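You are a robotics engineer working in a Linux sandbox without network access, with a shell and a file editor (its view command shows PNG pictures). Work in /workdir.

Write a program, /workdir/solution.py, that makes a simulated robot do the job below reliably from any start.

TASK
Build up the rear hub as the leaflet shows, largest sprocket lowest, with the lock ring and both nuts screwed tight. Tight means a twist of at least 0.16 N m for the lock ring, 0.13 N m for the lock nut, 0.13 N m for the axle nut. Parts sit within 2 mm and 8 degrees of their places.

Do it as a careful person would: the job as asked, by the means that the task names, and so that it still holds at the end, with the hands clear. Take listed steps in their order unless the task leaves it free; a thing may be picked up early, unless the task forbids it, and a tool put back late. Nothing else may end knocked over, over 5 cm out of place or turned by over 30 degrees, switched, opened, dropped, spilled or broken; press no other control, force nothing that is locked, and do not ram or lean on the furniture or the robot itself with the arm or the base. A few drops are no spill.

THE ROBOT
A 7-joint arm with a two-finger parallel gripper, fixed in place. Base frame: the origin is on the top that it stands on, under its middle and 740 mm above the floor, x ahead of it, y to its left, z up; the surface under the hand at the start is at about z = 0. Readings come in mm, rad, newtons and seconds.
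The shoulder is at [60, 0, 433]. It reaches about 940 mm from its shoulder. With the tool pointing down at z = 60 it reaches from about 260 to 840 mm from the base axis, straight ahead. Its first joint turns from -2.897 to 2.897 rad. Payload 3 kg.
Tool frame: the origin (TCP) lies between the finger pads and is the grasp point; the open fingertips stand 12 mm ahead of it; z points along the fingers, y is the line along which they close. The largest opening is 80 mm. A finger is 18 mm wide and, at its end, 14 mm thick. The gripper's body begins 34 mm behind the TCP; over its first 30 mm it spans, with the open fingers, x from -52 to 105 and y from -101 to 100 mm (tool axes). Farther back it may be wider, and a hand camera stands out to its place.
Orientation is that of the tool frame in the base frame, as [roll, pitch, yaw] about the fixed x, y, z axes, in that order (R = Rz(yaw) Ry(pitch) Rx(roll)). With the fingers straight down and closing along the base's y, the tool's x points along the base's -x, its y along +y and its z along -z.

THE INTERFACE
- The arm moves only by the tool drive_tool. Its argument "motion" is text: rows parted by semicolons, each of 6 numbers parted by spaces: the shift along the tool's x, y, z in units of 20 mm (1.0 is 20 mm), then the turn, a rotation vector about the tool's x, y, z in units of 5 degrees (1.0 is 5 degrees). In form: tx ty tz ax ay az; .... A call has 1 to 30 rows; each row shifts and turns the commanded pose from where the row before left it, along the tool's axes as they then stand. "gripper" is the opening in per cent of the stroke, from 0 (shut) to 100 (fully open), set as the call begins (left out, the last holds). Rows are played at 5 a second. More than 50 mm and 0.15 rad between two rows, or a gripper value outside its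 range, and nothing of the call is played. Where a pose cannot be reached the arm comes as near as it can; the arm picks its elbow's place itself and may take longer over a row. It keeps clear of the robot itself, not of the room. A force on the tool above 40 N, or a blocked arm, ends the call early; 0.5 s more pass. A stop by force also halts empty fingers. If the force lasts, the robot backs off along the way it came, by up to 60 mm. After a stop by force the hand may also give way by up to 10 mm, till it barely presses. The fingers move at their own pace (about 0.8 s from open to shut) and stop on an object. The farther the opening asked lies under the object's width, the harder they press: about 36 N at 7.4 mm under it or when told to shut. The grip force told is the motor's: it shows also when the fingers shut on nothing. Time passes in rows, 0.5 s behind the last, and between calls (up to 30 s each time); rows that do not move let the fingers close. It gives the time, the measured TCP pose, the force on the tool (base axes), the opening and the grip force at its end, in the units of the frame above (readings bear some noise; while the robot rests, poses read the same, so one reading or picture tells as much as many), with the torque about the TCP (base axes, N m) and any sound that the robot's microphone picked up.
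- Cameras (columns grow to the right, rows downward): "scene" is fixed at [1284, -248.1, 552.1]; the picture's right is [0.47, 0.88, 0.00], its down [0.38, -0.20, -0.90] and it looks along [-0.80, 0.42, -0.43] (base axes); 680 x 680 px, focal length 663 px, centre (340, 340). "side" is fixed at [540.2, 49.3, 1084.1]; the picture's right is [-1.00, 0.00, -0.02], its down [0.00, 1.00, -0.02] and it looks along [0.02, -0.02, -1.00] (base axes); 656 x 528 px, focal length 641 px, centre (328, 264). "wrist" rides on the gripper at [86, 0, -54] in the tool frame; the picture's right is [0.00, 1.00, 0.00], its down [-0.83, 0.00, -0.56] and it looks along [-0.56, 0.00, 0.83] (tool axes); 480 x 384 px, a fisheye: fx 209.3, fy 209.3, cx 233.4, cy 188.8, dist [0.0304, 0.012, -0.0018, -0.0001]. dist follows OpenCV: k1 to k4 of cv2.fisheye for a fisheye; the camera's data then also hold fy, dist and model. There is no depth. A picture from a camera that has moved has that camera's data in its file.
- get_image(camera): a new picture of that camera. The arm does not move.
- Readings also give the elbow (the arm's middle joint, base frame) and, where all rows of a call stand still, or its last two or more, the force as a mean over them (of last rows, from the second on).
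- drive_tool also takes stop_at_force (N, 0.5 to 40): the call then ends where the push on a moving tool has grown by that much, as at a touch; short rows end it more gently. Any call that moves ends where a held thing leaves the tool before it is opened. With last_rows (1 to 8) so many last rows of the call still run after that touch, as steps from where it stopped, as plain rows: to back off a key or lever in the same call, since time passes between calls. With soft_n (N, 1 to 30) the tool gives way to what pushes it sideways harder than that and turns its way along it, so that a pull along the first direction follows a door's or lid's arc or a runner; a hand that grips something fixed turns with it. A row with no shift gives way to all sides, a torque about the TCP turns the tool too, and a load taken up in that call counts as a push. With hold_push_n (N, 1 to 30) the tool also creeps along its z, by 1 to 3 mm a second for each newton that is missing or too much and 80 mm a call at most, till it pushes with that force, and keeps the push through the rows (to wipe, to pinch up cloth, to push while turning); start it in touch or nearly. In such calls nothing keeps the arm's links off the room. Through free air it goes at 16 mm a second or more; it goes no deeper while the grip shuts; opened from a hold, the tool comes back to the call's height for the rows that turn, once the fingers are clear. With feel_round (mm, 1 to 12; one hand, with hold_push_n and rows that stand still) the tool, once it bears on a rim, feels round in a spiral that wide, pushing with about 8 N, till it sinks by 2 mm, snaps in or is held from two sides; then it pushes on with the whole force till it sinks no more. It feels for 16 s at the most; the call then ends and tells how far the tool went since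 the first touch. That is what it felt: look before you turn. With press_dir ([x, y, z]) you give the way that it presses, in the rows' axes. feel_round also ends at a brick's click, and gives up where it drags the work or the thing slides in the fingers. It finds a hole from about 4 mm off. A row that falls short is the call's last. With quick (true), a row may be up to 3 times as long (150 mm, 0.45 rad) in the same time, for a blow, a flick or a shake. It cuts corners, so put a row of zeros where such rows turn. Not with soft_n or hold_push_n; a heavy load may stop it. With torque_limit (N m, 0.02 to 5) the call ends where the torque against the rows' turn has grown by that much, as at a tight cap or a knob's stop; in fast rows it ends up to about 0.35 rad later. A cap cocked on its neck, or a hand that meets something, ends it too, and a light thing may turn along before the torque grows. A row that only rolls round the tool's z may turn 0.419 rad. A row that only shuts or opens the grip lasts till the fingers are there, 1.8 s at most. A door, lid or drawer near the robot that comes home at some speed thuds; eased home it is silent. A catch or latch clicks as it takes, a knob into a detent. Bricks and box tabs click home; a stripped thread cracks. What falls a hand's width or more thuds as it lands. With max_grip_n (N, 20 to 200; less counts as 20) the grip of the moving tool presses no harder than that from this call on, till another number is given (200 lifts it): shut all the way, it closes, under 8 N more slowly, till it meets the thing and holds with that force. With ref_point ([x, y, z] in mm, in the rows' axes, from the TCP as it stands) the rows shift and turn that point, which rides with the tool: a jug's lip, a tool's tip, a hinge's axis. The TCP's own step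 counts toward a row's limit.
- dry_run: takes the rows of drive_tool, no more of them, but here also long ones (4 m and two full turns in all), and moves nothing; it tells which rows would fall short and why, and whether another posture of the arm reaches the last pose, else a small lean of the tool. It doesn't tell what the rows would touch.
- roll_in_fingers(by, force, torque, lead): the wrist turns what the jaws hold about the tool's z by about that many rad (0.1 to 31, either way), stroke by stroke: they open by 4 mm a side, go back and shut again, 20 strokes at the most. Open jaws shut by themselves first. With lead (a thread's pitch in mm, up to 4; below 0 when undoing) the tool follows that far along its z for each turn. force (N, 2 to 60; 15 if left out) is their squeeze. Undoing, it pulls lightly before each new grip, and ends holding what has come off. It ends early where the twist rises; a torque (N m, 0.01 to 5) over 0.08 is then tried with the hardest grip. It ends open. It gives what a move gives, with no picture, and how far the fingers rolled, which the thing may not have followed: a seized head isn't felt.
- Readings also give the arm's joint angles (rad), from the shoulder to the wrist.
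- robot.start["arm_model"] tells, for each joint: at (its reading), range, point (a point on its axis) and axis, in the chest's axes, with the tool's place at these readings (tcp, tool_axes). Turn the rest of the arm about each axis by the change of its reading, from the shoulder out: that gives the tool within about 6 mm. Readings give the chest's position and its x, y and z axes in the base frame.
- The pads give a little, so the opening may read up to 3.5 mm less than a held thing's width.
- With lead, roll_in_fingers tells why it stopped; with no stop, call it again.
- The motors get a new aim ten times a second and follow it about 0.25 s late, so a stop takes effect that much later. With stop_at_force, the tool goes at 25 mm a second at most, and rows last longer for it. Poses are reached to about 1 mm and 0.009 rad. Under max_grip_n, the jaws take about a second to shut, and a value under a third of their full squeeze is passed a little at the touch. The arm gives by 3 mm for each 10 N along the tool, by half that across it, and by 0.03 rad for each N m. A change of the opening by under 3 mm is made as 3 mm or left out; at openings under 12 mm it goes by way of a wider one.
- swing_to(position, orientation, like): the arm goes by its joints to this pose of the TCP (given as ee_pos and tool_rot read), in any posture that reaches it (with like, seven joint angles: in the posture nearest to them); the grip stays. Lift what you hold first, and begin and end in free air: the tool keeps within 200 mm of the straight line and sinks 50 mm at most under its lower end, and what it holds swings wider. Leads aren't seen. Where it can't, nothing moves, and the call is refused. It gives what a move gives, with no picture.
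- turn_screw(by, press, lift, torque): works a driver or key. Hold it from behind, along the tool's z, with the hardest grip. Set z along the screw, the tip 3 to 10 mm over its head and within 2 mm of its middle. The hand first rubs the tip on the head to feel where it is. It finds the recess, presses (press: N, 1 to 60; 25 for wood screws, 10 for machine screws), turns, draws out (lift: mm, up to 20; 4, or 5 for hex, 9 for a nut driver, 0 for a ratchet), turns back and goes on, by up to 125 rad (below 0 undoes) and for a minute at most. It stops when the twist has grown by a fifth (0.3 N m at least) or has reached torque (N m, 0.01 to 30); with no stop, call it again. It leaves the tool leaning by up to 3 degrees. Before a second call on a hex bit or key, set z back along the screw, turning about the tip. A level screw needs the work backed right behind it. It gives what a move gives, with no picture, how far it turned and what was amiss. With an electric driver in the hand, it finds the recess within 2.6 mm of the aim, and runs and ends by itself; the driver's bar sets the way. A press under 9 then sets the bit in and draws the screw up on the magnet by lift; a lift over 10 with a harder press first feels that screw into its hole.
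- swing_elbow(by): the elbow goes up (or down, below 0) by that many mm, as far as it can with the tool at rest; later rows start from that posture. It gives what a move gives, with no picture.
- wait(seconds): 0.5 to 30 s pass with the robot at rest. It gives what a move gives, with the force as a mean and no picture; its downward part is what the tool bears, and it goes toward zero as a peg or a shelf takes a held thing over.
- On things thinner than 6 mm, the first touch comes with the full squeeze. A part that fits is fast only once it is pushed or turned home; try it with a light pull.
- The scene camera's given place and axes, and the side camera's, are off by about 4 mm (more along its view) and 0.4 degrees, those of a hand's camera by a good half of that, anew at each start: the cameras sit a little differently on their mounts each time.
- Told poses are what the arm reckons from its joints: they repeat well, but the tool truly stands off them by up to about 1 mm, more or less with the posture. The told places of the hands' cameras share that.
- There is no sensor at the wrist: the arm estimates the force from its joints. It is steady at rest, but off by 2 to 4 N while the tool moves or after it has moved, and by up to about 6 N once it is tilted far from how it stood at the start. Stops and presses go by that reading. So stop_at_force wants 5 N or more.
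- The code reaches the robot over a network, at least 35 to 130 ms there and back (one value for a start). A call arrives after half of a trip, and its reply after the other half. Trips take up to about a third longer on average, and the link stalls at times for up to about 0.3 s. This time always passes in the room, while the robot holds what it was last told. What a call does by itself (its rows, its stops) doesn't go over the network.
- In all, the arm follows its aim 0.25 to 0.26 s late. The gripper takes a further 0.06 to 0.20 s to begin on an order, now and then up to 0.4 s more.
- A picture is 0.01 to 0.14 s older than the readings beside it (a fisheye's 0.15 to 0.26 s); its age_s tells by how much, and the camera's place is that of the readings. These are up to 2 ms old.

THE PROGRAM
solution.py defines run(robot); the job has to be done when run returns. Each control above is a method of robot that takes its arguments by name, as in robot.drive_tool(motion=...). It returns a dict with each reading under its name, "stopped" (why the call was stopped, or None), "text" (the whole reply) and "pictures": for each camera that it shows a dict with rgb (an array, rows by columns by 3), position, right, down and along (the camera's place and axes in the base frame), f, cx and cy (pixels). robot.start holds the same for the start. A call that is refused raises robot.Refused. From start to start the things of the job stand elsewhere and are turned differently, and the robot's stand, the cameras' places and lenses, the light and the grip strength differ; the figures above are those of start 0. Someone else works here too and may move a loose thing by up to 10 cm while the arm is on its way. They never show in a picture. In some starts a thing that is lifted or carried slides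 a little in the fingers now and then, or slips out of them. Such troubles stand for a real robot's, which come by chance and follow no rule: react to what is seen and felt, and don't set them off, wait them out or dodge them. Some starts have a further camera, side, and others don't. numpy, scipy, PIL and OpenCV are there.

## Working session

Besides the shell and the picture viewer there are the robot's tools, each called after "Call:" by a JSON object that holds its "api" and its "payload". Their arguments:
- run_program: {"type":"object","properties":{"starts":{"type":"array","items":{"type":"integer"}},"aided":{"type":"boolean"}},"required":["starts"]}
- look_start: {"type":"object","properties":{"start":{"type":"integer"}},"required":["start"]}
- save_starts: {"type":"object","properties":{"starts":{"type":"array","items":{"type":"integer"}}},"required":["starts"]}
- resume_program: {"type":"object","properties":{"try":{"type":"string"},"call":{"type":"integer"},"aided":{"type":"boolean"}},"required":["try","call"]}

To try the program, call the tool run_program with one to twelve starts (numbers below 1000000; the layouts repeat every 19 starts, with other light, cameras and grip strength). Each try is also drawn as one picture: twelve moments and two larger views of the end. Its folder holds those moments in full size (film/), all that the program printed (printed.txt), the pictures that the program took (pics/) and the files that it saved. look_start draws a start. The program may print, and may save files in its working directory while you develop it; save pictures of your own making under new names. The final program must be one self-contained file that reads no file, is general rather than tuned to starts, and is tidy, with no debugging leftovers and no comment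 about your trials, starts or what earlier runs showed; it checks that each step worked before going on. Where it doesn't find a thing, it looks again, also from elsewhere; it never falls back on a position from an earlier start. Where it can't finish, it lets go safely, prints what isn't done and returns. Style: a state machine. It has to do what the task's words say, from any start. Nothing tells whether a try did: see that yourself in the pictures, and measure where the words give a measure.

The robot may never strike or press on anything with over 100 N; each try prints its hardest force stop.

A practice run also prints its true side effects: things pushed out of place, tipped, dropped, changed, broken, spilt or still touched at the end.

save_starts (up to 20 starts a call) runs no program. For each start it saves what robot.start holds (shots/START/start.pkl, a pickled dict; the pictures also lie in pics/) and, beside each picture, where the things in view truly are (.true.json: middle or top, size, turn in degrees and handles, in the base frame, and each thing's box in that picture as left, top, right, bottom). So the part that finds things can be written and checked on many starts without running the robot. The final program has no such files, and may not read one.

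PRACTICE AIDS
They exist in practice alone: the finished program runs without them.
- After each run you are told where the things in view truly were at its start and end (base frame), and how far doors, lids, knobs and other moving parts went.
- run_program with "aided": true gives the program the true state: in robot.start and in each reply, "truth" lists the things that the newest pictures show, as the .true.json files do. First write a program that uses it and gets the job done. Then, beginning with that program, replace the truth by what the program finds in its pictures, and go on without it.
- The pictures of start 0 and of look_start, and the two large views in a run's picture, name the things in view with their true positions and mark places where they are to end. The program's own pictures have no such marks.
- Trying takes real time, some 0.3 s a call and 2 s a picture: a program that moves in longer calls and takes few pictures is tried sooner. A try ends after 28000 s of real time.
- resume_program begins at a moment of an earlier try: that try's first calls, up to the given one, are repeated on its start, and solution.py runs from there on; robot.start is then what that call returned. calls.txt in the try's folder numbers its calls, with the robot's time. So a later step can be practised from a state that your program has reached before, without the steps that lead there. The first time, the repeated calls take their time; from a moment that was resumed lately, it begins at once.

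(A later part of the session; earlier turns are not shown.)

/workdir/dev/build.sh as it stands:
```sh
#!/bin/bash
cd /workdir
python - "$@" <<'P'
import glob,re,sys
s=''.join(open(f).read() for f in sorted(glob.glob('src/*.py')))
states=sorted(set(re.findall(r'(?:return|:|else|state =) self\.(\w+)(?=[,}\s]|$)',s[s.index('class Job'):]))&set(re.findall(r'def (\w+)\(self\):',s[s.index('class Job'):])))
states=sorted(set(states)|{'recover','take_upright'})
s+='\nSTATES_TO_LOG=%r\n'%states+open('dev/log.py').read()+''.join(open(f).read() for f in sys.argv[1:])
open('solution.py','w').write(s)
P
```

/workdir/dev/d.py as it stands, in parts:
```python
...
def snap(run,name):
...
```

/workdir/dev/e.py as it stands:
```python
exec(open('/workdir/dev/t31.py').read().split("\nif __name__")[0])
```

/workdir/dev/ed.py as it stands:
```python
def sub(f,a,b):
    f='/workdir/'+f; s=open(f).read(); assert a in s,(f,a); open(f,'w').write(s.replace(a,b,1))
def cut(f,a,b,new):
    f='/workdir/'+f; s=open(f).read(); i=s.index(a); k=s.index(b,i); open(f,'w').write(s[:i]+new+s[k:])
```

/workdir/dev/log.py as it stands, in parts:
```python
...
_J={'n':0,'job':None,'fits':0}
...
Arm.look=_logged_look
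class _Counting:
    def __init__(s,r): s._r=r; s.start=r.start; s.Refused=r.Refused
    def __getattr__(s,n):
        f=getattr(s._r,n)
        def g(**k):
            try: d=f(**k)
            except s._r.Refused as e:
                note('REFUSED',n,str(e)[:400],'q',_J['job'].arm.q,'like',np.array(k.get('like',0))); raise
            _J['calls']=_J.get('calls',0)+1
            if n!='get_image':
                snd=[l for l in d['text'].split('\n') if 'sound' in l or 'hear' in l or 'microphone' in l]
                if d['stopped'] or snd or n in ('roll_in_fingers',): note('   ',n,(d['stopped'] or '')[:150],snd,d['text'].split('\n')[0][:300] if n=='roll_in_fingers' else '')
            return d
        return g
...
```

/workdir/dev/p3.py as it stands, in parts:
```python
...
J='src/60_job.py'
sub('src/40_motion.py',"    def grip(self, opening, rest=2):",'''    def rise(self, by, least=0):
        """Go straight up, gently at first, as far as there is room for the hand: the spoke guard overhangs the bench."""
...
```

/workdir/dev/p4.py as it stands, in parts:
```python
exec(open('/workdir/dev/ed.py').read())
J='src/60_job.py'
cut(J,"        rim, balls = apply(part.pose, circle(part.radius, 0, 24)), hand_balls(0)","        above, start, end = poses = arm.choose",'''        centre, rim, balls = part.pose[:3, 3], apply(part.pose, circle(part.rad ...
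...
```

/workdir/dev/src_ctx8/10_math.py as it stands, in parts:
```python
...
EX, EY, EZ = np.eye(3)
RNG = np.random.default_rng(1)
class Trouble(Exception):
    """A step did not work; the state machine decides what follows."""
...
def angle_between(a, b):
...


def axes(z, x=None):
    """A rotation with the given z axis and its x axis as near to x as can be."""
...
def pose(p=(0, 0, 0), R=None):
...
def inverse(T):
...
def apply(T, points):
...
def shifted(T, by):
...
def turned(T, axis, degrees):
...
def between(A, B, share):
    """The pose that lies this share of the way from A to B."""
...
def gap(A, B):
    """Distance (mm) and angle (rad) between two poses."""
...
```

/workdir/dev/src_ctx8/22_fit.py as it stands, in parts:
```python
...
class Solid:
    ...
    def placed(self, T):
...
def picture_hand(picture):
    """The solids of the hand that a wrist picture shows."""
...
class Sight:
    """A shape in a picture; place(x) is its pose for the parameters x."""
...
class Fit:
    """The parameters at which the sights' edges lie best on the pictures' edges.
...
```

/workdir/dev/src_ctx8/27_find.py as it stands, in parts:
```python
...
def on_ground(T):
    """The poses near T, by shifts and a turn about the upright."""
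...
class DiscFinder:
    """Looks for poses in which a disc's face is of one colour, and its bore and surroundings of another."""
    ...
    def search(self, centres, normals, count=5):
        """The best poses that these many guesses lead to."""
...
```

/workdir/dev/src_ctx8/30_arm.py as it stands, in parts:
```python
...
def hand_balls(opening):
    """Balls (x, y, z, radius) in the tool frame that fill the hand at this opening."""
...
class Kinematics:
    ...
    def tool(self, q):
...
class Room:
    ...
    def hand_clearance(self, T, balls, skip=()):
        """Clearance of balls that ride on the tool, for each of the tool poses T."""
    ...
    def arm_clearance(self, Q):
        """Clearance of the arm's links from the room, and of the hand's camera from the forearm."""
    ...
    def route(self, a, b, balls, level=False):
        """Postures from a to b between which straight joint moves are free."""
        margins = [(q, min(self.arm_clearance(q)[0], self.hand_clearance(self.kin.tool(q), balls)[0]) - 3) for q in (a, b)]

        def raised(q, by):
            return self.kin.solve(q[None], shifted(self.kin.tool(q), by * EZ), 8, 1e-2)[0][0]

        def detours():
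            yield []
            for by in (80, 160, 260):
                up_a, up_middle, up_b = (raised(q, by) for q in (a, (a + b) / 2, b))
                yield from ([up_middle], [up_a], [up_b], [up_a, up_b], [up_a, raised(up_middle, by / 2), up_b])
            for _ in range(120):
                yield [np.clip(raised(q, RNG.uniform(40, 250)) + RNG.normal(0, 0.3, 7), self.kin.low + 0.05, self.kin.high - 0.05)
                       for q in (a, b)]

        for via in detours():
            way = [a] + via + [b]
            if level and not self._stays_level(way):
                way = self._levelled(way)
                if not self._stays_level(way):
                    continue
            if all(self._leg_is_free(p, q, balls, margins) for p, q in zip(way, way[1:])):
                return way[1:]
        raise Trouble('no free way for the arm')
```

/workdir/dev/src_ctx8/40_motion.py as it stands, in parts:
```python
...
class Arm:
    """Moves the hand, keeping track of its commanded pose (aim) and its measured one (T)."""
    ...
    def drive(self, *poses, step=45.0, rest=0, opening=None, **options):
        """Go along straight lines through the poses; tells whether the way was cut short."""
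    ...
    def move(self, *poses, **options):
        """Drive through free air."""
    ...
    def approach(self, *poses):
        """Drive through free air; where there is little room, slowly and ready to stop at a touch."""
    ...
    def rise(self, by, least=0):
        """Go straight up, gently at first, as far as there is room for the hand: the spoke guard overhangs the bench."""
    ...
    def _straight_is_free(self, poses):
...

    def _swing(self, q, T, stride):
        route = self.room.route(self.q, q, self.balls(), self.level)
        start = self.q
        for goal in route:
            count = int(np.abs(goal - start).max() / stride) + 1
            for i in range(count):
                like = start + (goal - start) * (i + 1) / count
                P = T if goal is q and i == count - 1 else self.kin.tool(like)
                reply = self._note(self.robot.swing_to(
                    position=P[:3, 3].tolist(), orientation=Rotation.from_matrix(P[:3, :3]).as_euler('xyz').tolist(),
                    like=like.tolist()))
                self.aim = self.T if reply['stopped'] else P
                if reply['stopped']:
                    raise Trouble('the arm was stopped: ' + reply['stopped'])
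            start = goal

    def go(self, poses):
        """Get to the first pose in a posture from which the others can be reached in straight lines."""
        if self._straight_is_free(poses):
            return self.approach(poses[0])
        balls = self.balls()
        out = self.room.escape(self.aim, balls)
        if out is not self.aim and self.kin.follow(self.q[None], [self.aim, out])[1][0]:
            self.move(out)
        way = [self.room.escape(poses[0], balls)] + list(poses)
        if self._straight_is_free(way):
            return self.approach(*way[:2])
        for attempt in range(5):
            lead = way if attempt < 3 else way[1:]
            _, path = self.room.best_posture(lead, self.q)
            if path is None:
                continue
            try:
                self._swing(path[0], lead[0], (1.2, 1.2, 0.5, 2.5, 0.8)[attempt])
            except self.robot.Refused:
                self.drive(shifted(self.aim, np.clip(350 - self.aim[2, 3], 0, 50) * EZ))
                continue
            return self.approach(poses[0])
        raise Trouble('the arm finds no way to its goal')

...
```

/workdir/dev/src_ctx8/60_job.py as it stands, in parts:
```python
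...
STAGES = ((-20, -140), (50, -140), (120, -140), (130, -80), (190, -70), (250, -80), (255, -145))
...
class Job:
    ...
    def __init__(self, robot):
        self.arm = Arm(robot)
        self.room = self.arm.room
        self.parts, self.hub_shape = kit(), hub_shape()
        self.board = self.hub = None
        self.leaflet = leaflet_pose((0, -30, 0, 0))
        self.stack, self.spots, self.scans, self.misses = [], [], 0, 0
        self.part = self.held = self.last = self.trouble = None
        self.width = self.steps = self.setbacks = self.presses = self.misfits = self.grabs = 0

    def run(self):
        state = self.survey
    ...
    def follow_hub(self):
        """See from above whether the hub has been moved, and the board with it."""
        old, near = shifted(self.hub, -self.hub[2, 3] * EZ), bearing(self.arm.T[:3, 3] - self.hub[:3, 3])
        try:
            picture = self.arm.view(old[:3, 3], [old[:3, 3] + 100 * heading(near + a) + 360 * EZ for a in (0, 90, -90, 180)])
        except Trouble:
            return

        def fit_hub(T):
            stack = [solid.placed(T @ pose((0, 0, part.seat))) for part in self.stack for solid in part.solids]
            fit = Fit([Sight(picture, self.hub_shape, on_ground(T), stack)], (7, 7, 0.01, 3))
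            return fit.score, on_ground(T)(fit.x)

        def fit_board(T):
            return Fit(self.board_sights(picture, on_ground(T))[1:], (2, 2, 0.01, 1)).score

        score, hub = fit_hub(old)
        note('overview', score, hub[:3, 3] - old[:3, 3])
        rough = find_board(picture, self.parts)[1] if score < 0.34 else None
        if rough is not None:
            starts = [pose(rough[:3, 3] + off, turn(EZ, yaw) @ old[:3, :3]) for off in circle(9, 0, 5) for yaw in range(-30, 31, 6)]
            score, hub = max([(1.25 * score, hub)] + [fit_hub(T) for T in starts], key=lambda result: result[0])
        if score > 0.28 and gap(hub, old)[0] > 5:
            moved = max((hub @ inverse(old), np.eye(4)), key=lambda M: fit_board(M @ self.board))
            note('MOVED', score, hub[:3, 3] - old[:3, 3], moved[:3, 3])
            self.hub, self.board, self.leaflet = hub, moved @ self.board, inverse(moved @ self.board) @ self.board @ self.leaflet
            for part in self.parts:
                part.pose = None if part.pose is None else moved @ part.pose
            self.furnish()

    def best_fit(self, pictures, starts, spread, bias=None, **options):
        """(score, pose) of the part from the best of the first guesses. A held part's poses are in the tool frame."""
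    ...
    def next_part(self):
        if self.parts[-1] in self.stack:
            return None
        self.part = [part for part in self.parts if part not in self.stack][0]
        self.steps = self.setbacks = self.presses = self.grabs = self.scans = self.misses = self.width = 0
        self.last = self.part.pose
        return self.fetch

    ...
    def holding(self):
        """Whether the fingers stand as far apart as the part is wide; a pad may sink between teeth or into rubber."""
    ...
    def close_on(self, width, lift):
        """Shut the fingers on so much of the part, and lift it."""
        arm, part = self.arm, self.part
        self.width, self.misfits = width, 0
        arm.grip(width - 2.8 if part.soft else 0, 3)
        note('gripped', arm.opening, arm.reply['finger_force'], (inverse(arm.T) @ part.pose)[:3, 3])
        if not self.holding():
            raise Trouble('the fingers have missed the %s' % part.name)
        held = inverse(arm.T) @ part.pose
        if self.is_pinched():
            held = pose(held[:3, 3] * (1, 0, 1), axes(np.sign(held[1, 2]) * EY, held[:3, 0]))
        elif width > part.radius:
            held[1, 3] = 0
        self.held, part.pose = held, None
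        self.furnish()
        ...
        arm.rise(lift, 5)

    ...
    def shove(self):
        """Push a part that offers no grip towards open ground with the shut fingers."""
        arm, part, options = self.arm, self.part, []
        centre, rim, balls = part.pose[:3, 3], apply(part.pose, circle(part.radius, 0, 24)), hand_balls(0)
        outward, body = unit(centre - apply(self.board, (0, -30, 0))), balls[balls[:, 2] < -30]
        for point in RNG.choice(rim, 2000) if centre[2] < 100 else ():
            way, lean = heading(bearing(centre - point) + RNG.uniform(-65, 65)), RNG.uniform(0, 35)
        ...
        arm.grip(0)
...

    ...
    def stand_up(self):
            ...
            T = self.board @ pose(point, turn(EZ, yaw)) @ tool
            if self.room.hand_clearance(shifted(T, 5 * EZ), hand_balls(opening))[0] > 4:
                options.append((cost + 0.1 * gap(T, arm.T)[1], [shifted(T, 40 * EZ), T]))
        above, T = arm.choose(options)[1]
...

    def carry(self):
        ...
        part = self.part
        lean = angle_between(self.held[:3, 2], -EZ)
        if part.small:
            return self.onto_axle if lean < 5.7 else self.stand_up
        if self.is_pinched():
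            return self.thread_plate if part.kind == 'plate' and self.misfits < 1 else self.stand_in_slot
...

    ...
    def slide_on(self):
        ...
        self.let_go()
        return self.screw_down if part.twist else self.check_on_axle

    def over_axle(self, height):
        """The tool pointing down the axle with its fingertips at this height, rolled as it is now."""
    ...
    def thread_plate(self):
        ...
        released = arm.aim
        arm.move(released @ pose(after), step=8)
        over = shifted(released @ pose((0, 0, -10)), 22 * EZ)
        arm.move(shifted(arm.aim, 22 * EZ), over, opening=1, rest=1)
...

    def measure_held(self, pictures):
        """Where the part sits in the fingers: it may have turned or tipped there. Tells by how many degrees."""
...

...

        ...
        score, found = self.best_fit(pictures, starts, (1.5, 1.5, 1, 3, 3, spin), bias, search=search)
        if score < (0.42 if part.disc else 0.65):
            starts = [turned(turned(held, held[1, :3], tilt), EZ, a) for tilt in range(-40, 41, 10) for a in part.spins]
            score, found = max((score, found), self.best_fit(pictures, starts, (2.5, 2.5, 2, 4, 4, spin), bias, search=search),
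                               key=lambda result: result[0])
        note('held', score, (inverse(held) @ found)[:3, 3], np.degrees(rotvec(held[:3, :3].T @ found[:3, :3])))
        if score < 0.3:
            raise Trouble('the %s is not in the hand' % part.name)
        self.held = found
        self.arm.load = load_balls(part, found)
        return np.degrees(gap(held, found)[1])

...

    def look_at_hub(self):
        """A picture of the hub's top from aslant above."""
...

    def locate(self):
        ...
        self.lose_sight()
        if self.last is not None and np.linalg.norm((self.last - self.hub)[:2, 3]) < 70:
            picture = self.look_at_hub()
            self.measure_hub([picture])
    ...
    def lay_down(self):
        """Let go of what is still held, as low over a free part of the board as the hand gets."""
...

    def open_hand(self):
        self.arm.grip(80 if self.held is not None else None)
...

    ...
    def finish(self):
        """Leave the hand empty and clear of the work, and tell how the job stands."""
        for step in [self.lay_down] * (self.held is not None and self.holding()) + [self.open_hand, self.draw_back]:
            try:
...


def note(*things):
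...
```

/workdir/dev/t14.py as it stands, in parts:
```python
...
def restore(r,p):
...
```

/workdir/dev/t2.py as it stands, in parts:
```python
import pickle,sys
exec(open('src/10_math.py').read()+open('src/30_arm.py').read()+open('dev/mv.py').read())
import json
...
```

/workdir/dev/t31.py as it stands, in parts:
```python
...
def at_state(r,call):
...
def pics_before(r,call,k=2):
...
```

```bash
cd /workdir; grep -h "rolled" runs/029_start10[0-2]/log.txt runs/029_start10[4-9]/log.txt | grep -v roll_in | cut -c1-200 | head -80
```

```text
1016.8 c535 rolled 14.99  height 167.91 tcp [  0.49   0.1  177.  ] 
1045.3 c537 rolled 3.40 the twist at the wrist rose to the torque asked for height 165.52 tcp [  0.21   0.38 176.8 ] 
1060.9 c539 rolled 0.26 the twist at the wrist rose to the torque asked for height 164.98 tcp [  0.07   0.39 176.8 ] 
1295.5 c633 rolled 14.99  height 197.81 tcp [  0.09   0.17 204.87] 
1348.4 c636 rolled 14.99  height 195.42 tcp [  0.16   0.52 202.37] 
1392.0 c638 rolled 7.77 the twist at the wrist rose to the torque asked for height 193.04 tcp [  0.45   0.1  202.17] 
1407.5 c641 rolled 0.04 the twist at the wrist rose to the torque asked for height 191.80 tcp [ -0.61   0.16 200.87] 
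1560.0 c704 rolled 14.99  height 208.29 tcp [ -0.04   0.04 215.41] 
1618.6 c706 rolled 14.99  height 205.90 tcp [  0.17  -0.03 213.61] 
1665.6 c709 rolled 7.94 the twist at the wrist rose to the torque asked for height 203.52 tcp [ -0.39   0.12 211.21] 
1679.3 c711 rolled 0.04 the twist at the wrist rose to the torque asked for height 202.25 tcp [  0.11   0.32 211.71] 
 998.2 c510 rolled 14.99  height 167.36 tcp [ -0.09  -0.62 176.6 ] 
1029.8 c514 rolled 3.33 the twist at the wrist rose to the torque asked for height 164.97 tcp [ -0.12   0.58 176.1 ] 
1043.7 c516 rolled 0.02 the twist at the wrist rose to the torque asked for height 164.44 tcp [ -0.03   0.68 175.9 ] 
1281.1 c626 rolled 14.99  height 197.39 tcp [ -0.23   0.   205.02] 
1343.0 c628 rolled 14.99  height 195.00 tcp [ -0.03   0.3  202.82] 
1389.8 c630 rolled 7.84 the twist at the wrist rose to the torque asked for height 192.62 tcp [  0.07   0.2  202.02] 
1403.0 c632 rolled 0.02 the twist at the wrist rose to the torque asked for height 191.37 tcp [  0.17   0.1  201.32] 
1623.3 c715 rolled 14.99  height 207.60 tcp [  0.12   0.43 214.12] 
1678.2 c718 rolled 14.99  height 205.22 tcp [  0.02   0.53 211.82] 
1725.5 c721 rolled 7.59 the twist at the wrist rose to the torque asked for height 202.83 tcp [ -0.17  -0.17 211.82] 
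1739.3 c723 rolled 0.02 the twist at the wrist rose to the torque asked for height 201.62 tcp [ -0.07  -0.07 210.72] 
1077.5 c553 rolled 14.99  height 167.57 tcp [ -0.08   0.14 176.84] 
1114.5 c555 rolled 3.73 the twist at the wrist rose to the torque asked for height 165.18 tcp [  0.28  -0.07 176.24] 
1128.8 c557 rolled 0.02 the twist at the wrist rose to the torque asked for height 164.59 tcp [  0.13  -0.07 176.24] 
1659.5 c778 rolled 14.99  height 196.75 tcp [  0.07   0.52 203.12] 
1718.2 c780 rolled 14.99  height 194.36 tcp [  0.     0.59 201.32] 
1764.3 c782 rolled 8.38 the twist at the wrist rose to the torque asked for height 191.97 tcp [ -0.14   0.3  201.22] 
1777.9 c784 rolled 0.04 the twist at the wrist rose to the torque asked for height 190.64 tcp [ -0.21   0.37 201.22] 
1967.5 c865 rolled 14.99  height 207.47 tcp [ -0.13   0.19 214.33] 
2020.7 c867 rolled 14.99  height 205.09 tcp [ -0.2    0.26 212.93] 
2069.3 c871 rolled 7.59 the twist at the wrist rose to the torque asked for height 202.70 tcp [ -0.27   0.47 210.73] 
2082.7 c873 rolled 0.02 the twist at the wrist rose to the torque asked for height 201.49 tcp [ -0.34   0.4  211.93] 
1115.2 c580 rolled 14.99  height 167.80 tcp [  0.04   0.38 176.71] 
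1144.9 c582 rolled 3.60 the twist at the wrist rose to the torque asked for height 165.41 tcp [  0.34   0.09 176.71] 
1159.5 c584 rolled 0.04 the twist at the wrist rose to the torque asked for height 164.84 tcp [  0.55  -0.11 176.71] 
1402.7 c692 rolled 14.99  height 197.81 tcp [ -0.54   0.11 205.5 ] 
1465.7 c694 rolled 14.99  height 195.42 tcp [ -0.14   0.01 201.  ] 
1503.5 c696 rolled 7.61 the twist at the wrist rose to the torque asked for height 193.04 tcp [  0.46  -0.29 200.6 ] 
1520.8 c700 rolled 0.02 the twist at the wrist rose to the torque asked for height 191.83 tcp [  0.16  -0.19 201.  ] 
1646.5 c750 rolled 14.99  height 208.06 tcp [  0.52   0.29 214.94] 
1703.5 c754 rolled 14.99  height 205.67 tcp [  0.22   0.09 211.04] 
1749.2 c756 rolled 7.68 the twist at the wrist rose to the torque asked for height 203.28 tcp [  0.12   0.19 211.54] 
1762.7 c758 rolled 0.04 the twist at the wrist rose to the torque asked for height 202.06 tcp [  0.12   0.19 211.34] 
1037.8 c528 rolled 14.99  height 168.14 tcp [ -0.33   0.03 177.04] 
1066.9 c530 rolled 3.30 the twist at the wrist rose to the torque asked for height 165.75 tcp [  0.02   0.11 177.04] 
1081.1 c532 rolled 0.00 the twist at the wrist rose to the torque asked for height 165.23 tcp [ -0.33  -0.25 176.94] 
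1417.8 c671 rolled 14.99  height 197.62 tcp [  0.47   0.89 203.39] 
1478.4 c673 rolled 14.99  height 195.24 tcp [  0.48   0.04 201.69] 
1517.0 c675 rolled 7.38 the twist at the wrist rose to the torque asked for height 192.85 tcp [  0.19   0.75 200.79] 
1530.7 c677 rolled 0.04 the twist at the wrist rose to the torque asked for height 191.67 tcp [  0.33   0.18 201.39] 
1686.7 c742 rolled 14.99  height 208.45 tcp [  0.8    0.69 215.82] 
1748.3 c744 rolled 14.99  height 206.06 tcp [  0.52  -0.02 212.52] 
1794.4 c746 rolled 7.77 the twist at the wrist rose to the torque asked for height 203.68 tcp [  0.31  -0.09 212.22] 
1807.4 c748 rolled 0.04 the twist at the wrist rose to the torque asked for height 202.44 tcp [  0.45  -0.09 212.22] 
 980.1 c536 rolled 14.99  height 167.78 tcp [ -0.53   0.26 176.51] 
1018.5 c538 rolled 3.65 the twist at the wrist rose to the torque asked for height 165.39 tcp [ -0.25   0.26 176.11] 
1032.9 c540 rolled 0.02 the twist at the wrist rose to the torque asked for height 164.81 tcp [ -0.39   0.12 176.11] 
1254.0 c635 rolled 14.99  height 208.68 tcp [  0.2   -0.58 217.98] 
1325.5 c640 rolled 14.99  height 206.29 tcp [ -0.08  -0.58 215.48] 
1391.5 c642 rolled 14.99  height 203.90 tcp [ -0.3    0.2  214.38] 
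1434.4 c645 rolled 7.17 the twist at the wrist rose to the torque asked for height 201.52 tcp [ -0.44   0.48 213.78] 
1447.7 c650 rolled 0.59  height 200.38 tcp [ -0.08  -0.44 213.78] 
1511.7 c652 rolled 14.99  height 200.28 tcp [ -0.23   0.55 213.78] 
1579.9 c657 rolled 14.99  height 196.80 tcp [  0.07  -0.19 203.18] 
1637.0 c661 rolled 14.99  height 194.42 tcp [  0.63   0.24 201.28] 
1684.1 c664 rolled 8.13 the twist at the wrist rose to the torque asked for height 192.03 tcp [ -0.29  -0.12 200.08] 
1697.8 c666 rolled 0.02 the twist at the wrist rose to the torque asked for height 190.74 tcp [  0.14   0.16 201.48] 
1832.4 c724 rolled 14.99  height 207.99 tcp [  0.75   0.49 214.97] 
1893.9 c726 rolled 14.99  height 205.60 tcp [  0.4    0.12 213.07] 
1942.3 c729 rolled 7.66 the twist at the wrist rose to the torque asked for height 203.22 tcp [  0.48   0.05 210.17] 
1956.0 c731 rolled 0.04 the twist at the wrist rose to the torque asked for height 202.00 tcp [  0.41  -0.02 211.97] 
1220.9 c620 rolled 14.99  height 167.88 tcp [  0.22   0.52 177.86] 
1247.1 c622 rolled 3.00 the twist at the wrist rose to the torque asked for height 165.49 tcp [ -0.18   1.22 176.76] 
1261.3 c624 rolled 0.02 the twist at the wrist rose to the torque asked for height 165.02 tcp [ -0.18   0.32 176.76] 
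1518.7 c742 rolled 14.99  height 197.47 tcp [  0.24   0.53 203.91] 
1578.3 c744 rolled 14.99  height 195.08 tcp [  0.14   0.33 201.51] 
1624.8 c747 rolled 7.49 the twist at the wrist rose to the torque asked for height 192.69 tcp [  0.14   0.43 200.71] 
1638.3 c749 rolled 0.02 the twist at the wrist rose to the torque asked for height 191.50 tcp [  0.24   0.53 201.31] 
1851.7 c831 rolled 14.99  height 207.74 tcp [  0.27   0.58 213.5 ] 
```

```bash
cd /workdir; grep -n "c6[2-6][0-9] " runs/029_start106/log.txt | cut -c1-220 | grep -v settle | head -70
```

```text
588:1168.3 c621 gripped 16.40 37.30 [-0.51 -0.16  9.93] 
589:1169.6 c622 == carry lock nut real 2363 cpu 312 
590:1169.6 c622 == onto_axle lock nut real 2363 cpu 312 
591:1173.2 c625   pic 121 wrist  db [ 0.21 -0.01  0.01] 
592:1176.5 c627   pic 122 wrist  db [ 0.27 -0.28  0.03] 
593:1176.5 c627 hub x[ 0.26  0.06  0.02 -0.06] err[0.13 0.16 0.4  0.32] score 0.51 sup 62  #167
594:1176.5 c627 held x[-0.02  0.05 -0.12  0.    0.01  0.03 -0.  ] err[0.28 0.15 0.23 0.83 0.85 2.1  0.01] score 0.69 sup 64 [-0.53  0.05  9.8 ]  #168
595:1176.5 c627 wide x[-0.04  0.05 -0.11  0.01 -0.01  0.04 -0.  ] err[1.06 0.15 0.8  0.83 0.93 2.1  0.02] score 0.69 sup 65 [-0.55  0.05  9.82]  #169
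596:1176.5 c627 == slide_on lock nut real 2371 cpu 314 
601:1184.2 c632     drive_tool stopped in row 8: the force on the tool changed by as much as was asked; the commanded pose now lies on the row's line, as far along as the tool got []  
602:1186.4 c632 pushed True [ -0.21  -0.07 208.68] entry 214.20 seat 191.40 [-1.1, -0.3, -3.1] 16.40 
603:1187.7 c633 == screw_down lock nut real 2379 cpu 314 
605:1189.4 c635     roll_in_fingers  [] t: 1254.0 
606:1254.0 c635 rolled 14.99  height 208.68 tcp [  0.2   -0.58 217.98] 
611:1261.0 c640     roll_in_fingers  [] t: 1325.5 
612:1325.5 c640 rolled 14.99  height 206.29 tcp [ -0.08  -0.58 215.48] 
614:1327.2 c642     roll_in_fingers  [] t: 1391.5 
615:1391.5 c642 rolled 14.99  height 203.90 tcp [ -0.3    0.2  214.38] 
618:1395.0 c645     roll_in_fingers the twist at the wrist rose to the torque asked for [] t: 1434.4 
619:1434.4 c645 rolled 7.17 the twist at the wrist rose to the torque asked for height 201.52 tcp [ -0.44   0.48 213.78] 
624:1441.4 c650     roll_in_fingers  [] t: 1447.7 
625:1447.7 c650 rolled 0.59  height 200.38 tcp [ -0.08  -0.44 213.78] 
627:1449.5 c652     roll_in_fingers  [] t: 1511.7 
628:1511.7 c652 rolled 14.99  height 200.28 tcp [ -0.23   0.55 213.78] 
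629:1511.7 c652 == check_on_axle lock nut real 3597 cpu 315 
630:1514.0 c655   pic 123 wrist  db [ 0.26 -0.23  0.06] 
631:1514.0 c655 hub x[-0.44  0.46  0.12 -0.11] err[0.27 0.38 0.32 0.44] score 0.48 sup 28  #170
632:1514.0 c655 on axle (np.float64(0.4693866369147721), np.float64(196.80223048009)) [0.28 0.3  0.24 0.46 0.45 0.2  0.47 0.47 0.45 0.46 0.47 0.44 0.41 0.17 0.33 0.19 0.17 0.09 0.16 0.15 0.08 0.09 0.09 0.08 0.06 0.07 0.0
633:1514.0 c655 == screw_down lock nut real 3601 cpu 317 
635:1517.8 c657     roll_in_fingers  [] t: 1579.9 
636:1579.9 c657 rolled 14.99  height 196.80 tcp [  0.07  -0.19 203.18] 
640:1585.2 c661     roll_in_fingers  [] t: 1637.0 
641:1637.0 c661 rolled 14.99  height 194.42 tcp [  0.63   0.24 201.28] 
644:1640.5 c664     roll_in_fingers the twist at the wrist rose to the torque asked for [] t: 1684.1 
645:1684.1 c664 rolled 8.13 the twist at the wrist rose to the torque asked for height 192.03 tcp [ -0.29  -0.12 200.08] 
647:1685.8 c666     roll_in_fingers the twist at the wrist rose to the torque asked for [] t: 1697.8 
648:1697.8 c666 rolled 0.02 the twist at the wrist rose to the torque asked for height 190.74 tcp [  0.14   0.16 201.48] 
649:1697.8 c666 == check_on_axle lock nut real 4027 cpu 317 
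650:1700.3 c669   pic 124 wrist  db [-0.03 -0.12  0.19] 
651:1700.3 c669 hub x[ 0.39 -0.22  0.27 -0.85] err[0.22 0.2  0.28 0.34] score 0.50 sup 48  #171
652:1700.3 c669 on axle (np.float64(0.5405174261069854), np.float64(190.99271047580376)) [0.54 0.54 0.54 0.28 0.47 0.46 0.2  0.19 0.21 0.2  0.2  0.2  0.19 0.18 0.19 0.19 0.12 0.12 0.17 0.08 0.06 0.09 0.07 0.08 0.09 0.1  
653:1700.3 c669 == count_in lock nut real 4031 cpu 319 
654:1700.3 c669 == next_part lock nut real 4031 cpu 319 
655:1700.3 c669 == fetch washer real 4031 cpu 319 
656:1700.3 c669 == take_upright washer real 4031 cpu 319 
```

```bash
cd /workdir; cat runs/029_start100/printed.txt | tail -8 | cut -c1-600; ls runs/029_start100 | grep -v "fit_\|snap_\|state_"; cat > dev/t65.py <<'E'
exec(open("/workdir/dev/e.py").read())
for r,c,c2 in (('029_start100',615,617),('029_start102',760,761)):
    j=at_state(r,c); k=at_state(r,c2); a=j.arm
    print(r,'from',apply(inverse(j.board),a.aim[:3,3]),a.aim[:3,2],'to',apply(inverse(j.board),k.arm.aim[:3,3]),k.arm.aim[:3,2], 'turn',np.degrees(gap(a.aim,k.arm.aim)[1]))
    print(' held',j.held[:3,3],angle_between(j.held[:3,2],-EZ))
    for T in (a.aim,k.arm.aim):
        print('  ',{n:round(float(j.room.hand_clearance(T,hand_balls(17),[m for m in j.room.things if m!=n])[0])) for n in j.room.things if j.room.things[n]})
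    print('  q',a.q,k.arm.q,j.room.arm_clearance(k.arm.q[None]))
E
python dev/t65.py
```

```text
The hub is built up.
stack 20 real 3782
calls.txt
film
film.png
log.txt
pics
printed.txt
solution.py
029_start100 from [  84.76 -193.84   71.86] [ 0. -0. -1.] to [ -21.29 -154.1    68.93] [-0. -0. -1.] turn 14.685903238741624
 held [3.66 0.   9.46] 0.14655663754765333
   {'table': 60, 'stand': 953, 'column': 222, 'board': 51, 'wall': 637, 'holders': 94, 'leaflet': 953, 'hub': 86, 'spoke guard': 52, '28 tooth sprocket': 56, 'spacer 1': 93, '24 tooth sprocket': 63, 'spacer 2': 93, '21 tooth sprocket': 70, 'spacer 3': 93, '18 tooth sprocket': 76, 'spacer 4': 94, '16 tooth sprocket': 80, 'spacer 5': 94, '14 tooth sprocket': 85, 'spacer 6': 95, '12 tooth sprocket': 90, 'lock ring': 97, 'dust seal': 104, 'axle sleeve': 112, 'washer': 90, 'axle nut': 70}
   {'table': 57, 'stand': 953, 'column': 953, 'board': 48, 'wall': 603, 'holders': 68, 'leaflet': 953, 'hub': 17, 'spoke guard': -17, '28 tooth sprocket': -15, 'spacer 1': 23, '24 tooth sprocket': -7, 'spacer 2': 23, '21 tooth sprocket': 0, 'spacer 3': 24, '18 tooth sprocket': 7, 'spacer 4': 25, '16 tooth sprocket': 13, 'spacer 5': 26, '14 tooth sprocket': 19, 'spacer 6': 28, '12 tooth sprocket': 25, 'lock ring': 31, 'dust seal': 40, 'axle sleeve': 49, 'washer': 132, 'axle nut': 94}
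  q [-0.84  0.54  0.01  2.58 -0.49  0.02 -1.03] [-0.89  0.66  0.04  2.26 -0.35  0.23 -0.94] [69.53]
029_start102 from [ 131.41 -192.92   75.49] [-0.43 -0.45 -0.78] to [  -9.4  -144.07   63.88] [-0.07 -0.07 -1.  ] turn 32.93763817353524
 held [-0.17  0.    9.91] 3.2343094066949916
   {'table': 61, 'stand': 148, 'column': 190, 'board': 54, 'wall': 696, 'holders': 68, 'leaflet': 953, 'hub': 153, 'spoke guard': 130, '28 tooth sprocket': 132, 'spacer 1': 953, '24 tooth sprocket': 953, 'spacer 2': 953, '21 tooth sprocket': 953, 'spacer 3': 953, '18 tooth sprocket': 953, 'spacer 4': 953, '16 tooth sprocket': 953, 'spacer 5': 953, '14 tooth sprocket': 953, 'spacer 6': 953, '12 tooth sprocket': 953, 'lock ring': 953, 'dust seal': 953, 'axle sleeve': 953, 'washer': 64, 'axle nut': 84}
   {'table': 51, 'stand': 953, 'column': 953, 'board': 42, 'wall': 594, 'holders': 72, 'leaflet': 953, 'hub': 10, 'spoke guard': -18, '28 tooth sprocket': -19, 'spacer 1': 14, '24 tooth sprocket': -16, 'spacer 2': 14, '21 tooth sprocket': -10, 'spacer 3': 14, '18 tooth sprocket': -2, 'spacer 4': 15, '16 tooth sprocket': 3, 'spacer 5': 17, '14 tooth sprocket': 9, 'spacer 6': 19, '12 tooth sprocket': 15, 'lock ring': 22, 'dust seal': 31, 'axle sleeve': 40, 'washer': 116, 'axle nut': 953}
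  q [-0.36  0.54 -0.04  2.47 -1.05  0.71 -0.2 ] [-0.91  0.66  0.12  2.24 -0.75  0.3  -0.84] [70.07]
```

```bash
cd /workdir; grep -B1 "MOVED" runs/02[0-9]_*/log.txt | cut -c1-200; grep -B12 -A6 "c176 TROUBLE" runs/029_start107/log.txt | cut -c1-200; cat dev/t14.py | head -40
```

```text
runs/025_start95/log.txt- 133.4 c5 overview 0.14 [10.22 -3.61 -0.  ] 
runs/025_start95/log.txt: 133.4 c5 MOVED 0.55 [ 11.77 -27.39   0.  ] [ 16.9  -56.97   0.  ] 
--
runs/026_start88/log.txt- 528.9 c27 overview 0.37 [-18.24   1.7    0.  ] 
runs/026_start88/log.txt: 528.9 c27 MOVED 0.37 [-18.24   1.7    0.  ] [0. 0. 0.] 
--
runs/026_start88/log.txt- 682.5 c128 overview 0.34 [-4.13  4.64 -0.  ] 
runs/026_start88/log.txt: 682.5 c128 MOVED 0.42 [-4.13  4.64 -0.  ] [0. 0. 0.] 
--
runs/029_start110/log.txt-  78.6 c51 overview 0.22 [-0.03  0.55  0.  ] 
runs/029_start110/log.txt:  78.6 c51 MOVED 0.28 [-761.27 -430.81   -0.  ] [0. 0. 0.] 
 300.2 c166 settle [ 0.27 -0.    0.48] 0.23 
 302.0 c167 settle [ 0.17 -0.1  -0.52] 0.36 
 304.5 c168    -> False [  0.39   0.33 149.81] low 150 [1.3, 0.9, -2.6] 
 309.9 c172 tap False 18.70 
 311.1 c173 == check_seat 28 tooth sprocket real 441 cpu 80 
 311.1 c174   pic 37 wrist TRUE-guess [-0.13  0.42 -0.42] z 130 yaw -20 (guess 179.1) tilt 0 db [ 1.02 -0.95  0.46] 
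 311.1 c174 hub x[0.54 0.53 0.24 0.11] err[0.15 0.12 0.16 0.23] score 0.58 sup 258  #22
 311.1 c174 seat x[ 0.14  0.15 -0.15 -0.13 -0.21  0.55] err[0.25 0.29 0.17 0.18 0.18 0.29] score 0.63 sup 110 [0.63 0.63 0.36 0.21 0.17 0.16 0.15 0.13 0.14 0.15 0.21 0.15]  #23
 311.1 c174 == count_in 28 tooth sprocket real 451 cpu 82 
 311.1 c174 == next_part 28 tooth sprocket real 451 cpu 82 
 311.1 c174 == fetch spacer 1 real 451 cpu 82 
 311.1 c174 == take_spacer spacer 1 real 451 cpu 82 
 316.9 c176 TROUBLE no free way for the arm 
 316.9 c176 == recover spacer 1 real 487 cpu 92 
 333.1 c181   pic 38 wrist TRUE-guess [-109.59   -2.05 -105.64] z 27 yaw -180 (guess 179.2) tilt 0 db [ 1.12 -0.56 -0.28] 
 333.1 c181 overview 0.56 [0.09 0.25 0.  ] 
 333.1 c181 == locate spacer 1 real 496 cpu 93 
 336.4 c183   pic 39 wrist TRUE-guess [-109.59   -2.05 -105.64] z 27 yaw -180 (guess 179.2) tilt 0 db [ 1.23 -0.91  0.27] 
 343.0 c187   pic 40 wrist TRUE-guess [-109.59   -2.05 -105.64] z 27 yaw -180 (guess 179.2) tilt 0 db [ 0.6  -0.63  0.34] 
exec(open('/workdir/dev/d.py').read())
import cam
def note(*a): pass
def restore(r,p):
    class R: start=cam.start(int(r.split('start')[1])%19)
    j=Job(R); j.set_board(p.board); j.hub=p.hub; by={x.name:x for x in j.parts}
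    for n,T in p.poses.items(): by[n].pose=T
    for n,ph in p.stack: by[n].phase=ph; j.stack.append(by[n])
    j.part=by.get(p.part); j.held=p.held; j.furnish(); return j
if __name__=='__main__':
  ims=[]
  for r in sorted(glob.glob('/workdir/runs/012_*')):
    r=os.path.basename(r)
    for n in range(2,60):
        try: p=snap(r,n)
        except: break
        if p.dist is None and p.held is not None and 'spacer' not in p.part and p.part[:2] in('sp','28','24','21'):
            w=snap(r,n-1); j=restore(r,p); part=j.part; p.tool=w.tool
            P=w.tool@j.held; hub=j.hub
            right,down=p.T[:3,0],p.T[:3,1]
            def cam_(x): return pose(right*x[0]+down*x[1])
            s=[Sight(p,j.hub_shape,lambda x:cam_(x)@hub,j.blockers(p,'hub','board'))]
            s+=[Sight(p,q.shape,lambda x,q=q:cam_(x)@q.pose,j.blockers(p,q.name)) for q in j.stack if q.kind!='spacer']
            s+=[Sight(p,part.shape,lambda x:cam_(x)@P,j.blockers(p,part.name))]
            f0=Fit(s,(6,6),search=2000)
            s[-1]=Sight(p,part.shape,lambda x:cam_(x)@pose(w.tool[:3,0]*x[2]+w.tool[:3,2]*x[3]+EZ*x[5])@P@pose(R=turn(EZ,x[4])),j.blockers(p,part.name))
            f=Fit(s,(.7,.7,2,2,2 if part.teeth else .1,.3),x=np.r_[f0.x,0,0,0,0])
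            print(r[4:],p.part[:2],f.x,f.error[2:5],'%.2f'%f.score,'view.z %.2f dist %.0f'%(unit((hub[:3,3]-p.eye)*(1,1,0))@w.tool[:3,2],np.linalg.norm(hub[:3,3]-p.eye)))
            if p.part[:2]=='24':
                pts=np.vstack([apply(q.place(f.x),q.samples(f.x,1500)[0]) for q in s]); ims+=[zoom(p,hub[:3,3]+130*EZ,60,2.5,None,.7),zoom(p,hub[:3,3]+130*EZ,60,2.5,pts,.7)]
  show(ims[::2]+ims[1::2],5)
```

```bash
cd /workdir; cat > /tmp/p1.py <<'E'
exec(open('/workdir/dev/ed.py').read())
J='src/60_job.py'
cut(J,"        def fit_hub(T):","        def fit_board(T):",'''        in_hand = [] if self.held is None else [solid.placed(picture.tool @ self.held) for solid in self.part.solids]
        on_hub = self.stack + [self.part] * (self.held is None and self.was_at_hub())

        def fit_hub(T):
            stack = [solid.placed(T @ pose((0, 0, part.seat))) for part in on_hub for solid in part.solids]
            fit = Fit([Sight(picture, self.hub_shape, on_ground(T), stack + in_hand)], (7, 7, 0.01, 3))
            return fit.score * min(1, fit.support / 100), on_ground(T)(fit.x)

''')
sub(J,"        if rough is not None:\n            starts","        if rough is not None and gap(rough, old)[0] < 140:\n            starts")
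sub(J,"        if score > 0.28 and gap(hub, old)[0] > 5:","        if score > 0.36 and gap(hub, old)[0] > 5:")
sub(J,"    def look_at_hub(self):",'''    def was_at_hub(self):
        return self.last is not None and bool(np.linalg.norm((self.last - self.hub)[:2, 3]) < 70)

    def look_at_hub(self):''')
sub(J,"        if self.last is not None and np.linalg.norm((self.last - self.hub)[:2, 3]) < 70:\n            picture","        if self.was_at_hub():\n            picture")
# withdrawal from a released plate
sub(J,"        arm.move(released @ pose(after), step=8)\n","        if arm.drive(released @ pose(after), step=8):\n            arm.move(released @ pose(after), step=8)\n")
# finish
sub(J,"        for step in [self.lay_down] * (self.held is not None and self.holding()) + [self.open_hand, self.draw_back]:","        for step in (self.lay_down, self.open_hand, self.draw_back):")
sub(J,"        arm, part, options = self.arm, self.part, []\n        for (x, y), yaw in itertools.product(STAGES, range(0, 360, 45)):","        arm, part, options = self.arm, self.part, []\n        if self.held is None or not self.holding():\n            return\n        for (x, y), yaw in itertools.product(STAGES, range(0, 360, 45)):")
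# stand_up: the whole way down has to be free
sub(J,"""            if self.room.hand_clearance(shifted(T, 5 * EZ), hand_balls(opening))[0] > 4:
                options.append((cost + 0.1 * gap(T, arm.T)[1], [shifted(T, 40 * EZ), T]))""",
"""            clear = self.room.hand_clearance([shifted(T, height * EZ) for height in (5, 20, 40)], hand_balls(opening))
            if clear.min() > 4:
                options.append((cost + 0.1 * gap(T, arm.T)[1] + max(0, 25 - clear[-1]) / 25, [shifted(T, 40 * EZ), T]))""")
sub(J,"        return self.screw_down if part.twist else self.check_on_axle\n\n    def over_axle","        on_thread = part.twist and part.pose[2, 3] - self.hub[2, 3] < part.seat + 9\n        return self.screw_down if on_thread else self.check_on_axle\n\n    def over_axle")
# measure_held
cut(J,"        if score < (0.42 if part.disc else 0.65):\n            starts = [turned(turned(held","        note('held', score, (inverse",'''        if score < (0.42 if part.disc else 0.65):
            starts = [turned(turned(held, held[1, :3], tilt), EZ, a) for tilt in range(-40, 41, 10) for a in part.spins]
            picture = pictures[-1]
            slid = DiscFinder(part, [picture], [picture_hand(picture)]).search(*slid_guesses(picture.tool, held), 3)
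            for T in inverse(picture.tool) @ np.array(slid):
                starts += [turned(pose(T[:3, 3], axes(T[:3, 2], held[:3, 0])), EZ, a) for a in part.spins]
            score, found = max((score, found), self.best_fit(pictures, starts, (2.5, 2.5, 2, 4, 4, spin), bias, search=search),
                               key=lambda result: result[0])
''')
open('/workdir/src/27_find.py','a').write('''

def slid_guesses(tool, held, count=30000):
    """Centres and normals of poses into which a part may have slid and tipped between the pads."""
    tips = Rotation.from_rotvec(np.radians(RNG.normal(0, (3, 22, 3), (count, 3))))
    return apply(tool, held[:3, 3] + RNG.normal(0, (8, 1.5, 8), (count, 3))), tips.apply(held[:3, 2]) @ tool[:3, :3].T
''')
M='src/40_motion.py'
sub('src/30_arm.py',"        raise Trouble('no free way for the arm')","        return None")
sub('src/30_arm.py','"""Postures from a to b between which straight joint moves are free."""','"""Postures from a to b between which straight joint moves are free; None if none are found."""')
sub(M,"""    def _swing(self, q, T, stride):
        route = self.room.route(self.q, q, self.balls(), self.level)
        start = self.q""","""    def _swing(self, route, T, stride):
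        start = self.q""")
sub(M,"P = T if goal is q and i","P = T if goal is route[-1] and i")
sub(M,"""            if path is None:
                continue
            try:
                self._swing(path[0], lead[0], (1.2, 1.2, 0.5, 2.5, 0.8)[attempt])""","""            route = path is not None and self.room.route(self.q, path[0], balls, self.level)
            if not route:
                continue
            try:
                self._swing(route, lead[0], (1.2, 1.2, 0.5, 2.5, 0.8)[attempt])""")
sub(M,"""        if self._straight_is_free(poses):
            return self.approach(poses[0])
        balls = self.balls()""","""        if self.room.hand_clearance(poses[0], hand_balls(self.opening))[0] < -3:
            raise Trouble('there is no room for the hand')
        if self._straight_is_free(poses):
            return self.approach(poses[0])
        balls = self.balls()""")
E
python /tmp/p1.py; cat src/10_math.py | sed -n 20,95p; grep -n "route(" dev/*.py src/*.py | head
```

```text
    v = np.asarray(v, float)
    return v / np.maximum(np.linalg.norm(v, axis=-1, keepdims=True), 1e-12)


def turn(axis, degrees):
    return Rotation.from_rotvec(unit(axis) * np.radians(degrees)).as_matrix()


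def rotvec(R):
    return Rotation.from_matrix(R).as_rotvec()


def rotmat(v):
    return Rotation.from_rotvec(v).as_matrix()


DOWN = np.diag([-1.0, 1.0, -1.0])


def heading(degrees):
    a = np.radians(degrees)
    return np.stack([np.cos(a), np.sin(a), 0 * a], -1)


def angle_between(a, b):
    return float(np.degrees(np.arccos(np.clip(unit(a) @ unit(b), -1, 1))))


def axes(z, x=None):
    """A rotation with the given z axis and its x axis as near to x as can be."""
    z = unit(z)
    if x is None:
        x = EX if abs(z[0]) < 0.9 else EY
    x = unit(x - z * (z @ x))
    return np.column_stack([x, np.cross(z, x), z])


def pose(p=(0, 0, 0), R=None):
    T = np.eye(4)
    T[:3, 3] = p
    if R is not None:
        T[:3, :3] = R
    return T


def inverse(T):
    return pose(-T[:3, :3].T @ T[:3, 3], T[:3, :3].T)


def apply(T, points):
    return np.asarray(points, float) @ T[:3, :3].T + T[:3, 3]


def shifted(T, by):
    return pose(T[:3, 3] + by, T[:3, :3])


def turned(T, axis, degrees):
    return T @ pose(R=turn(axis, degrees))


def between(A, B, share):
    """The pose that lies this share of the way from A to B."""
    spin = rotvec(A[:3, :3].T @ B[:3, :3])
    return pose(A[:3, 3] + share * (B[:3, 3] - A[:3, 3]), A[:3, :3] @ rotmat(spin * share))


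def gap(A, B):
    """Distance (mm) and angle (rad) between two poses."""
    return (float(np.linalg.norm(A[:3, 3] - B[:3, 3])),
            float(np.linalg.norm(rotvec(A[:3, :3].T @ B[:3, :3]))))


def circle(radius, z=0.0, count=36):
    return heading(np.arange(count) * 360.0 / count) * radius + EZ * z

dev/mv.py:49:        for b in s.room.route(s.q,q,balls):
src/30_arm.py:214:    def route(self, a, b, balls, level=False):
src/40_motion.py:168:            route = path is not None and self.room.route(self.q, path[0], balls, self.level)
```

```bash
cd /workdir; cat > /tmp/p2.py <<'E'
exec(open('/workdir/dev/ed.py').read())
J='src/60_job.py'
sub(J,"self.presses = self.misfits = self.grabs = 0\n\n    def run","self.presses = self.misfits = self.doubts = self.grabs = 0\n\n    def run")
sub(J,"        self.width, self.misfits = width, 0\n","        self.width, self.misfits, self.doubts = width, 0, 0\n")
sub(J,"""        if score < 0.3:
            raise Trouble('the %s is not in the hand' % part.name)""","""        if score < 0.3:
            self.doubts += 1
            raise Trouble('the %s can not be made out in the hand' % part.name)""")
sub(J,"""        lean = angle_between(self.held[:3, 2], -EZ)
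        if part.small:""","""        lean = angle_between(self.held[:3, 2], -EZ)
        if self.doubts > 1 or self.misfits > 4:
            return self.put_aside
        if part.small:""")
sub(J,"    def open_hand(self):",'''    def put_aside(self):
        """Lay down a part that can't be used as it is held, to find and take it anew."""
        self.lay_down()
        self.part.pose = self.arm.T @ self.held
        self.open_hand()
        self.arm.rise(60)
        return self.locate

    def open_hand(self):''')
s=open('/workdir/dev/log.py').read()
s=s.replace("class _Counting:","""_drive=Arm.drive
def _checked_drive(self,*poses,**k):
    j=_J['job']
    if poses and j is not None and j.board is not None:
        way=[between(a,b,s) for a,b in zip((self.aim,)+poses,poses) for s in (0.33,0.66,1)]
        skip=('lost disc',)+((j.part.name,) if j.part else ())
        c=self.room.hand_clearance(way,hand_balls(self.opening),skip).min()
        if c<-3: note('CLASH',float(c),[n for n in self.room.things if n not in skip and self.room.things[n] and self.room.hand_clearance(way,hand_balls(self.opening),[m for m in self.room.things if m!=n]).min()<-3])
    return _drive(self,*poses,**k)
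Arm.drive=_checked_drive
class _Counting:""",1)
open('/workdir/dev/log.py','w').write(s)
E
python /tmp/p2.py; dev/build.sh; cat dev/d.py | head -30; cat > dev/t66.py <<'E'
exec(open("/workdir/dev/e.py").read())
import time
def note(*a): print(*[x if not isinstance(x,Fit) else '' for x in a])
r='029_start103'
for n in (79,81,83):
    p=snap(r,n); j=restore(r,p); t0=time.time()
    try: print(j.measure_held([p]))
    except Trouble as e: print(e)
    t=min((t for t in p.truth if 'tooth' in t['name']),key=lambda t:np.linalg.norm(t['centre']-p.tool[:3,3]))
    print('  err',(p.tool@j.held)[:3,3]-t['centre'],time.time()-t0)
r='029_start110'
p=pics_before(r,51,1)[0]; j=at_state(r,46); j.last=j.arm.T@j.held if j.held is not None else j.part.pose; j.held=None; j.part.pose=None
j.arm.view=lambda *a:p
j.follow_hub()
r='025_start95'
p=pics_before(r,5,1)[0]; j=restore(r,p); j.arm.view=lambda *a:p; j.follow_hub()
E
python dev/t66.py 2>&1 | cut -c1-200
```

```text
import sys,os,glob,pickle,cv2,numpy as np
sys.path.insert(0,'/workdir/dev')
from mont import mont
np.set_printoptions(precision=2,suppress=True,linewidth=200)
for f in sorted(glob.glob('/workdir/src/*.py')): exec(compile(open(f).read(),f,'exec'))
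def snap(run,name):
    d=pickle.load(open(f'/workdir/runs/{run}/snap_{name}.pkl','rb'))
    if 'position' in d:
        p=Picture(d); p.tool=d.get('T'); p.opening=d.get('opening'); p.truth=d.get('truth'); return p
    p=Picture.__new__(Picture); p.__dict__.update(d); return p
def rect(pic,T,w,h,res):
    u=(np.arange(int(w*res))+.5)/res-w/2; v=h/2-(np.arange(int(h*res))+.5)/res
    P=apply(T,np.stack(np.broadcast_arrays(u[None,:],v[:,None],0.),-1))
    uv=pic.project(P).astype(np.float32)
    return cv2.remap(pic.rgb,uv[...,0],uv[...,1],cv2.INTER_CUBIC)
def gam(x,g=.6): return (255*(x/255.)**g).astype(np.uint8)
def grid(im,w,h,res,st=10,o=(0,0)):
    im=im.copy()
    for y in np.arange(np.ceil((o[1]-h/2)/st)*st,o[1]+h/2,st):
        r=int((h/2-(y-o[1]))*res); im[r:r+1,::4]=(0,255,255); cv2.putText(im,'%g'%y,(0,r),0,.4,(255,255,0))
    for x in np.arange(np.ceil((o[0]-w/2)/st)*st,o[0]+w/2,st):
        c=int((x-o[0]+w/2)*res); im[::4,c:c+1]=(0,255,255); cv2.putText(im,'%g'%x,(c,10),0,.4,(255,255,0))
    return im
def zoom(pic,P,half,k,pts=None,g=1):
    c=pic.project(P); M=np.array([[k,0,k*half-k*c[0]],[0,k,k*half-k*c[1]]],float)
    im=gam(cv2.warpAffine(pic.rgb,M,(int(2*half*k),)*2,flags=cv2.INTER_CUBIC),g)
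    if pts is not None and len(pts):
        for u in np.round((pic.project(pts)-c+half)*k).astype(int).reshape(-1,2):
            if 0<=u[0]<im.shape[1] and 0<=u[1]<im.shape[0]: im[u[1],u[0]]=(0,255,0)
    return im
fit 14 tooth sprocket 0.12233017901392447  of 7 [0.11 0.1  0.1  0.1 ]
fit 14 tooth sprocket 0.5534197749865197  of 84 [0.55 0.47 0.46 0.46]
held 0.5534197749865197 [ -2.56 -10.38  -0.21] [0.48 0.26 2.32]
2.3839804392347084
  err [1.07 0.81 1.37] 18.726521253585815
fit 14 tooth sprocket 0.06445000985451571  of 7 [0.06 0.06 0.05 0.05]
fit 14 tooth sprocket 0.6013494179408639  of 84 [0.6  0.6  0.59 0.59]
held 0.6013494179408639 [ -2.53 -10.4   -0.64] [-0.33 -0.13  2.43]
2.4562780530894344
  err [1.   0.83 0.52] 19.80845332145691
fit 14 tooth sprocket 0.06387682715891385  of 7 [0.06 0.05 0.05 0.05]
fit 14 tooth sprocket 0.6093932082159399  of 84 [0.6  0.6  0.6  0.59]
held 0.6093932082159399 [ -2.52 -10.39  -0.58] [-0.14 -0.15  2.42]
2.42706029939668
  err [1.02 0.87 0.56] 20.17191243171692
overview 0.4746777408928605 [-0.05  0.43  0.  ]
overview 0.1074106055156142 [10.28 -3.66 -0.  ]
MOVED 0.545367778312868 [ 11.78 -27.39   0.  ] [ 16.88 -56.85   0.  ]
```

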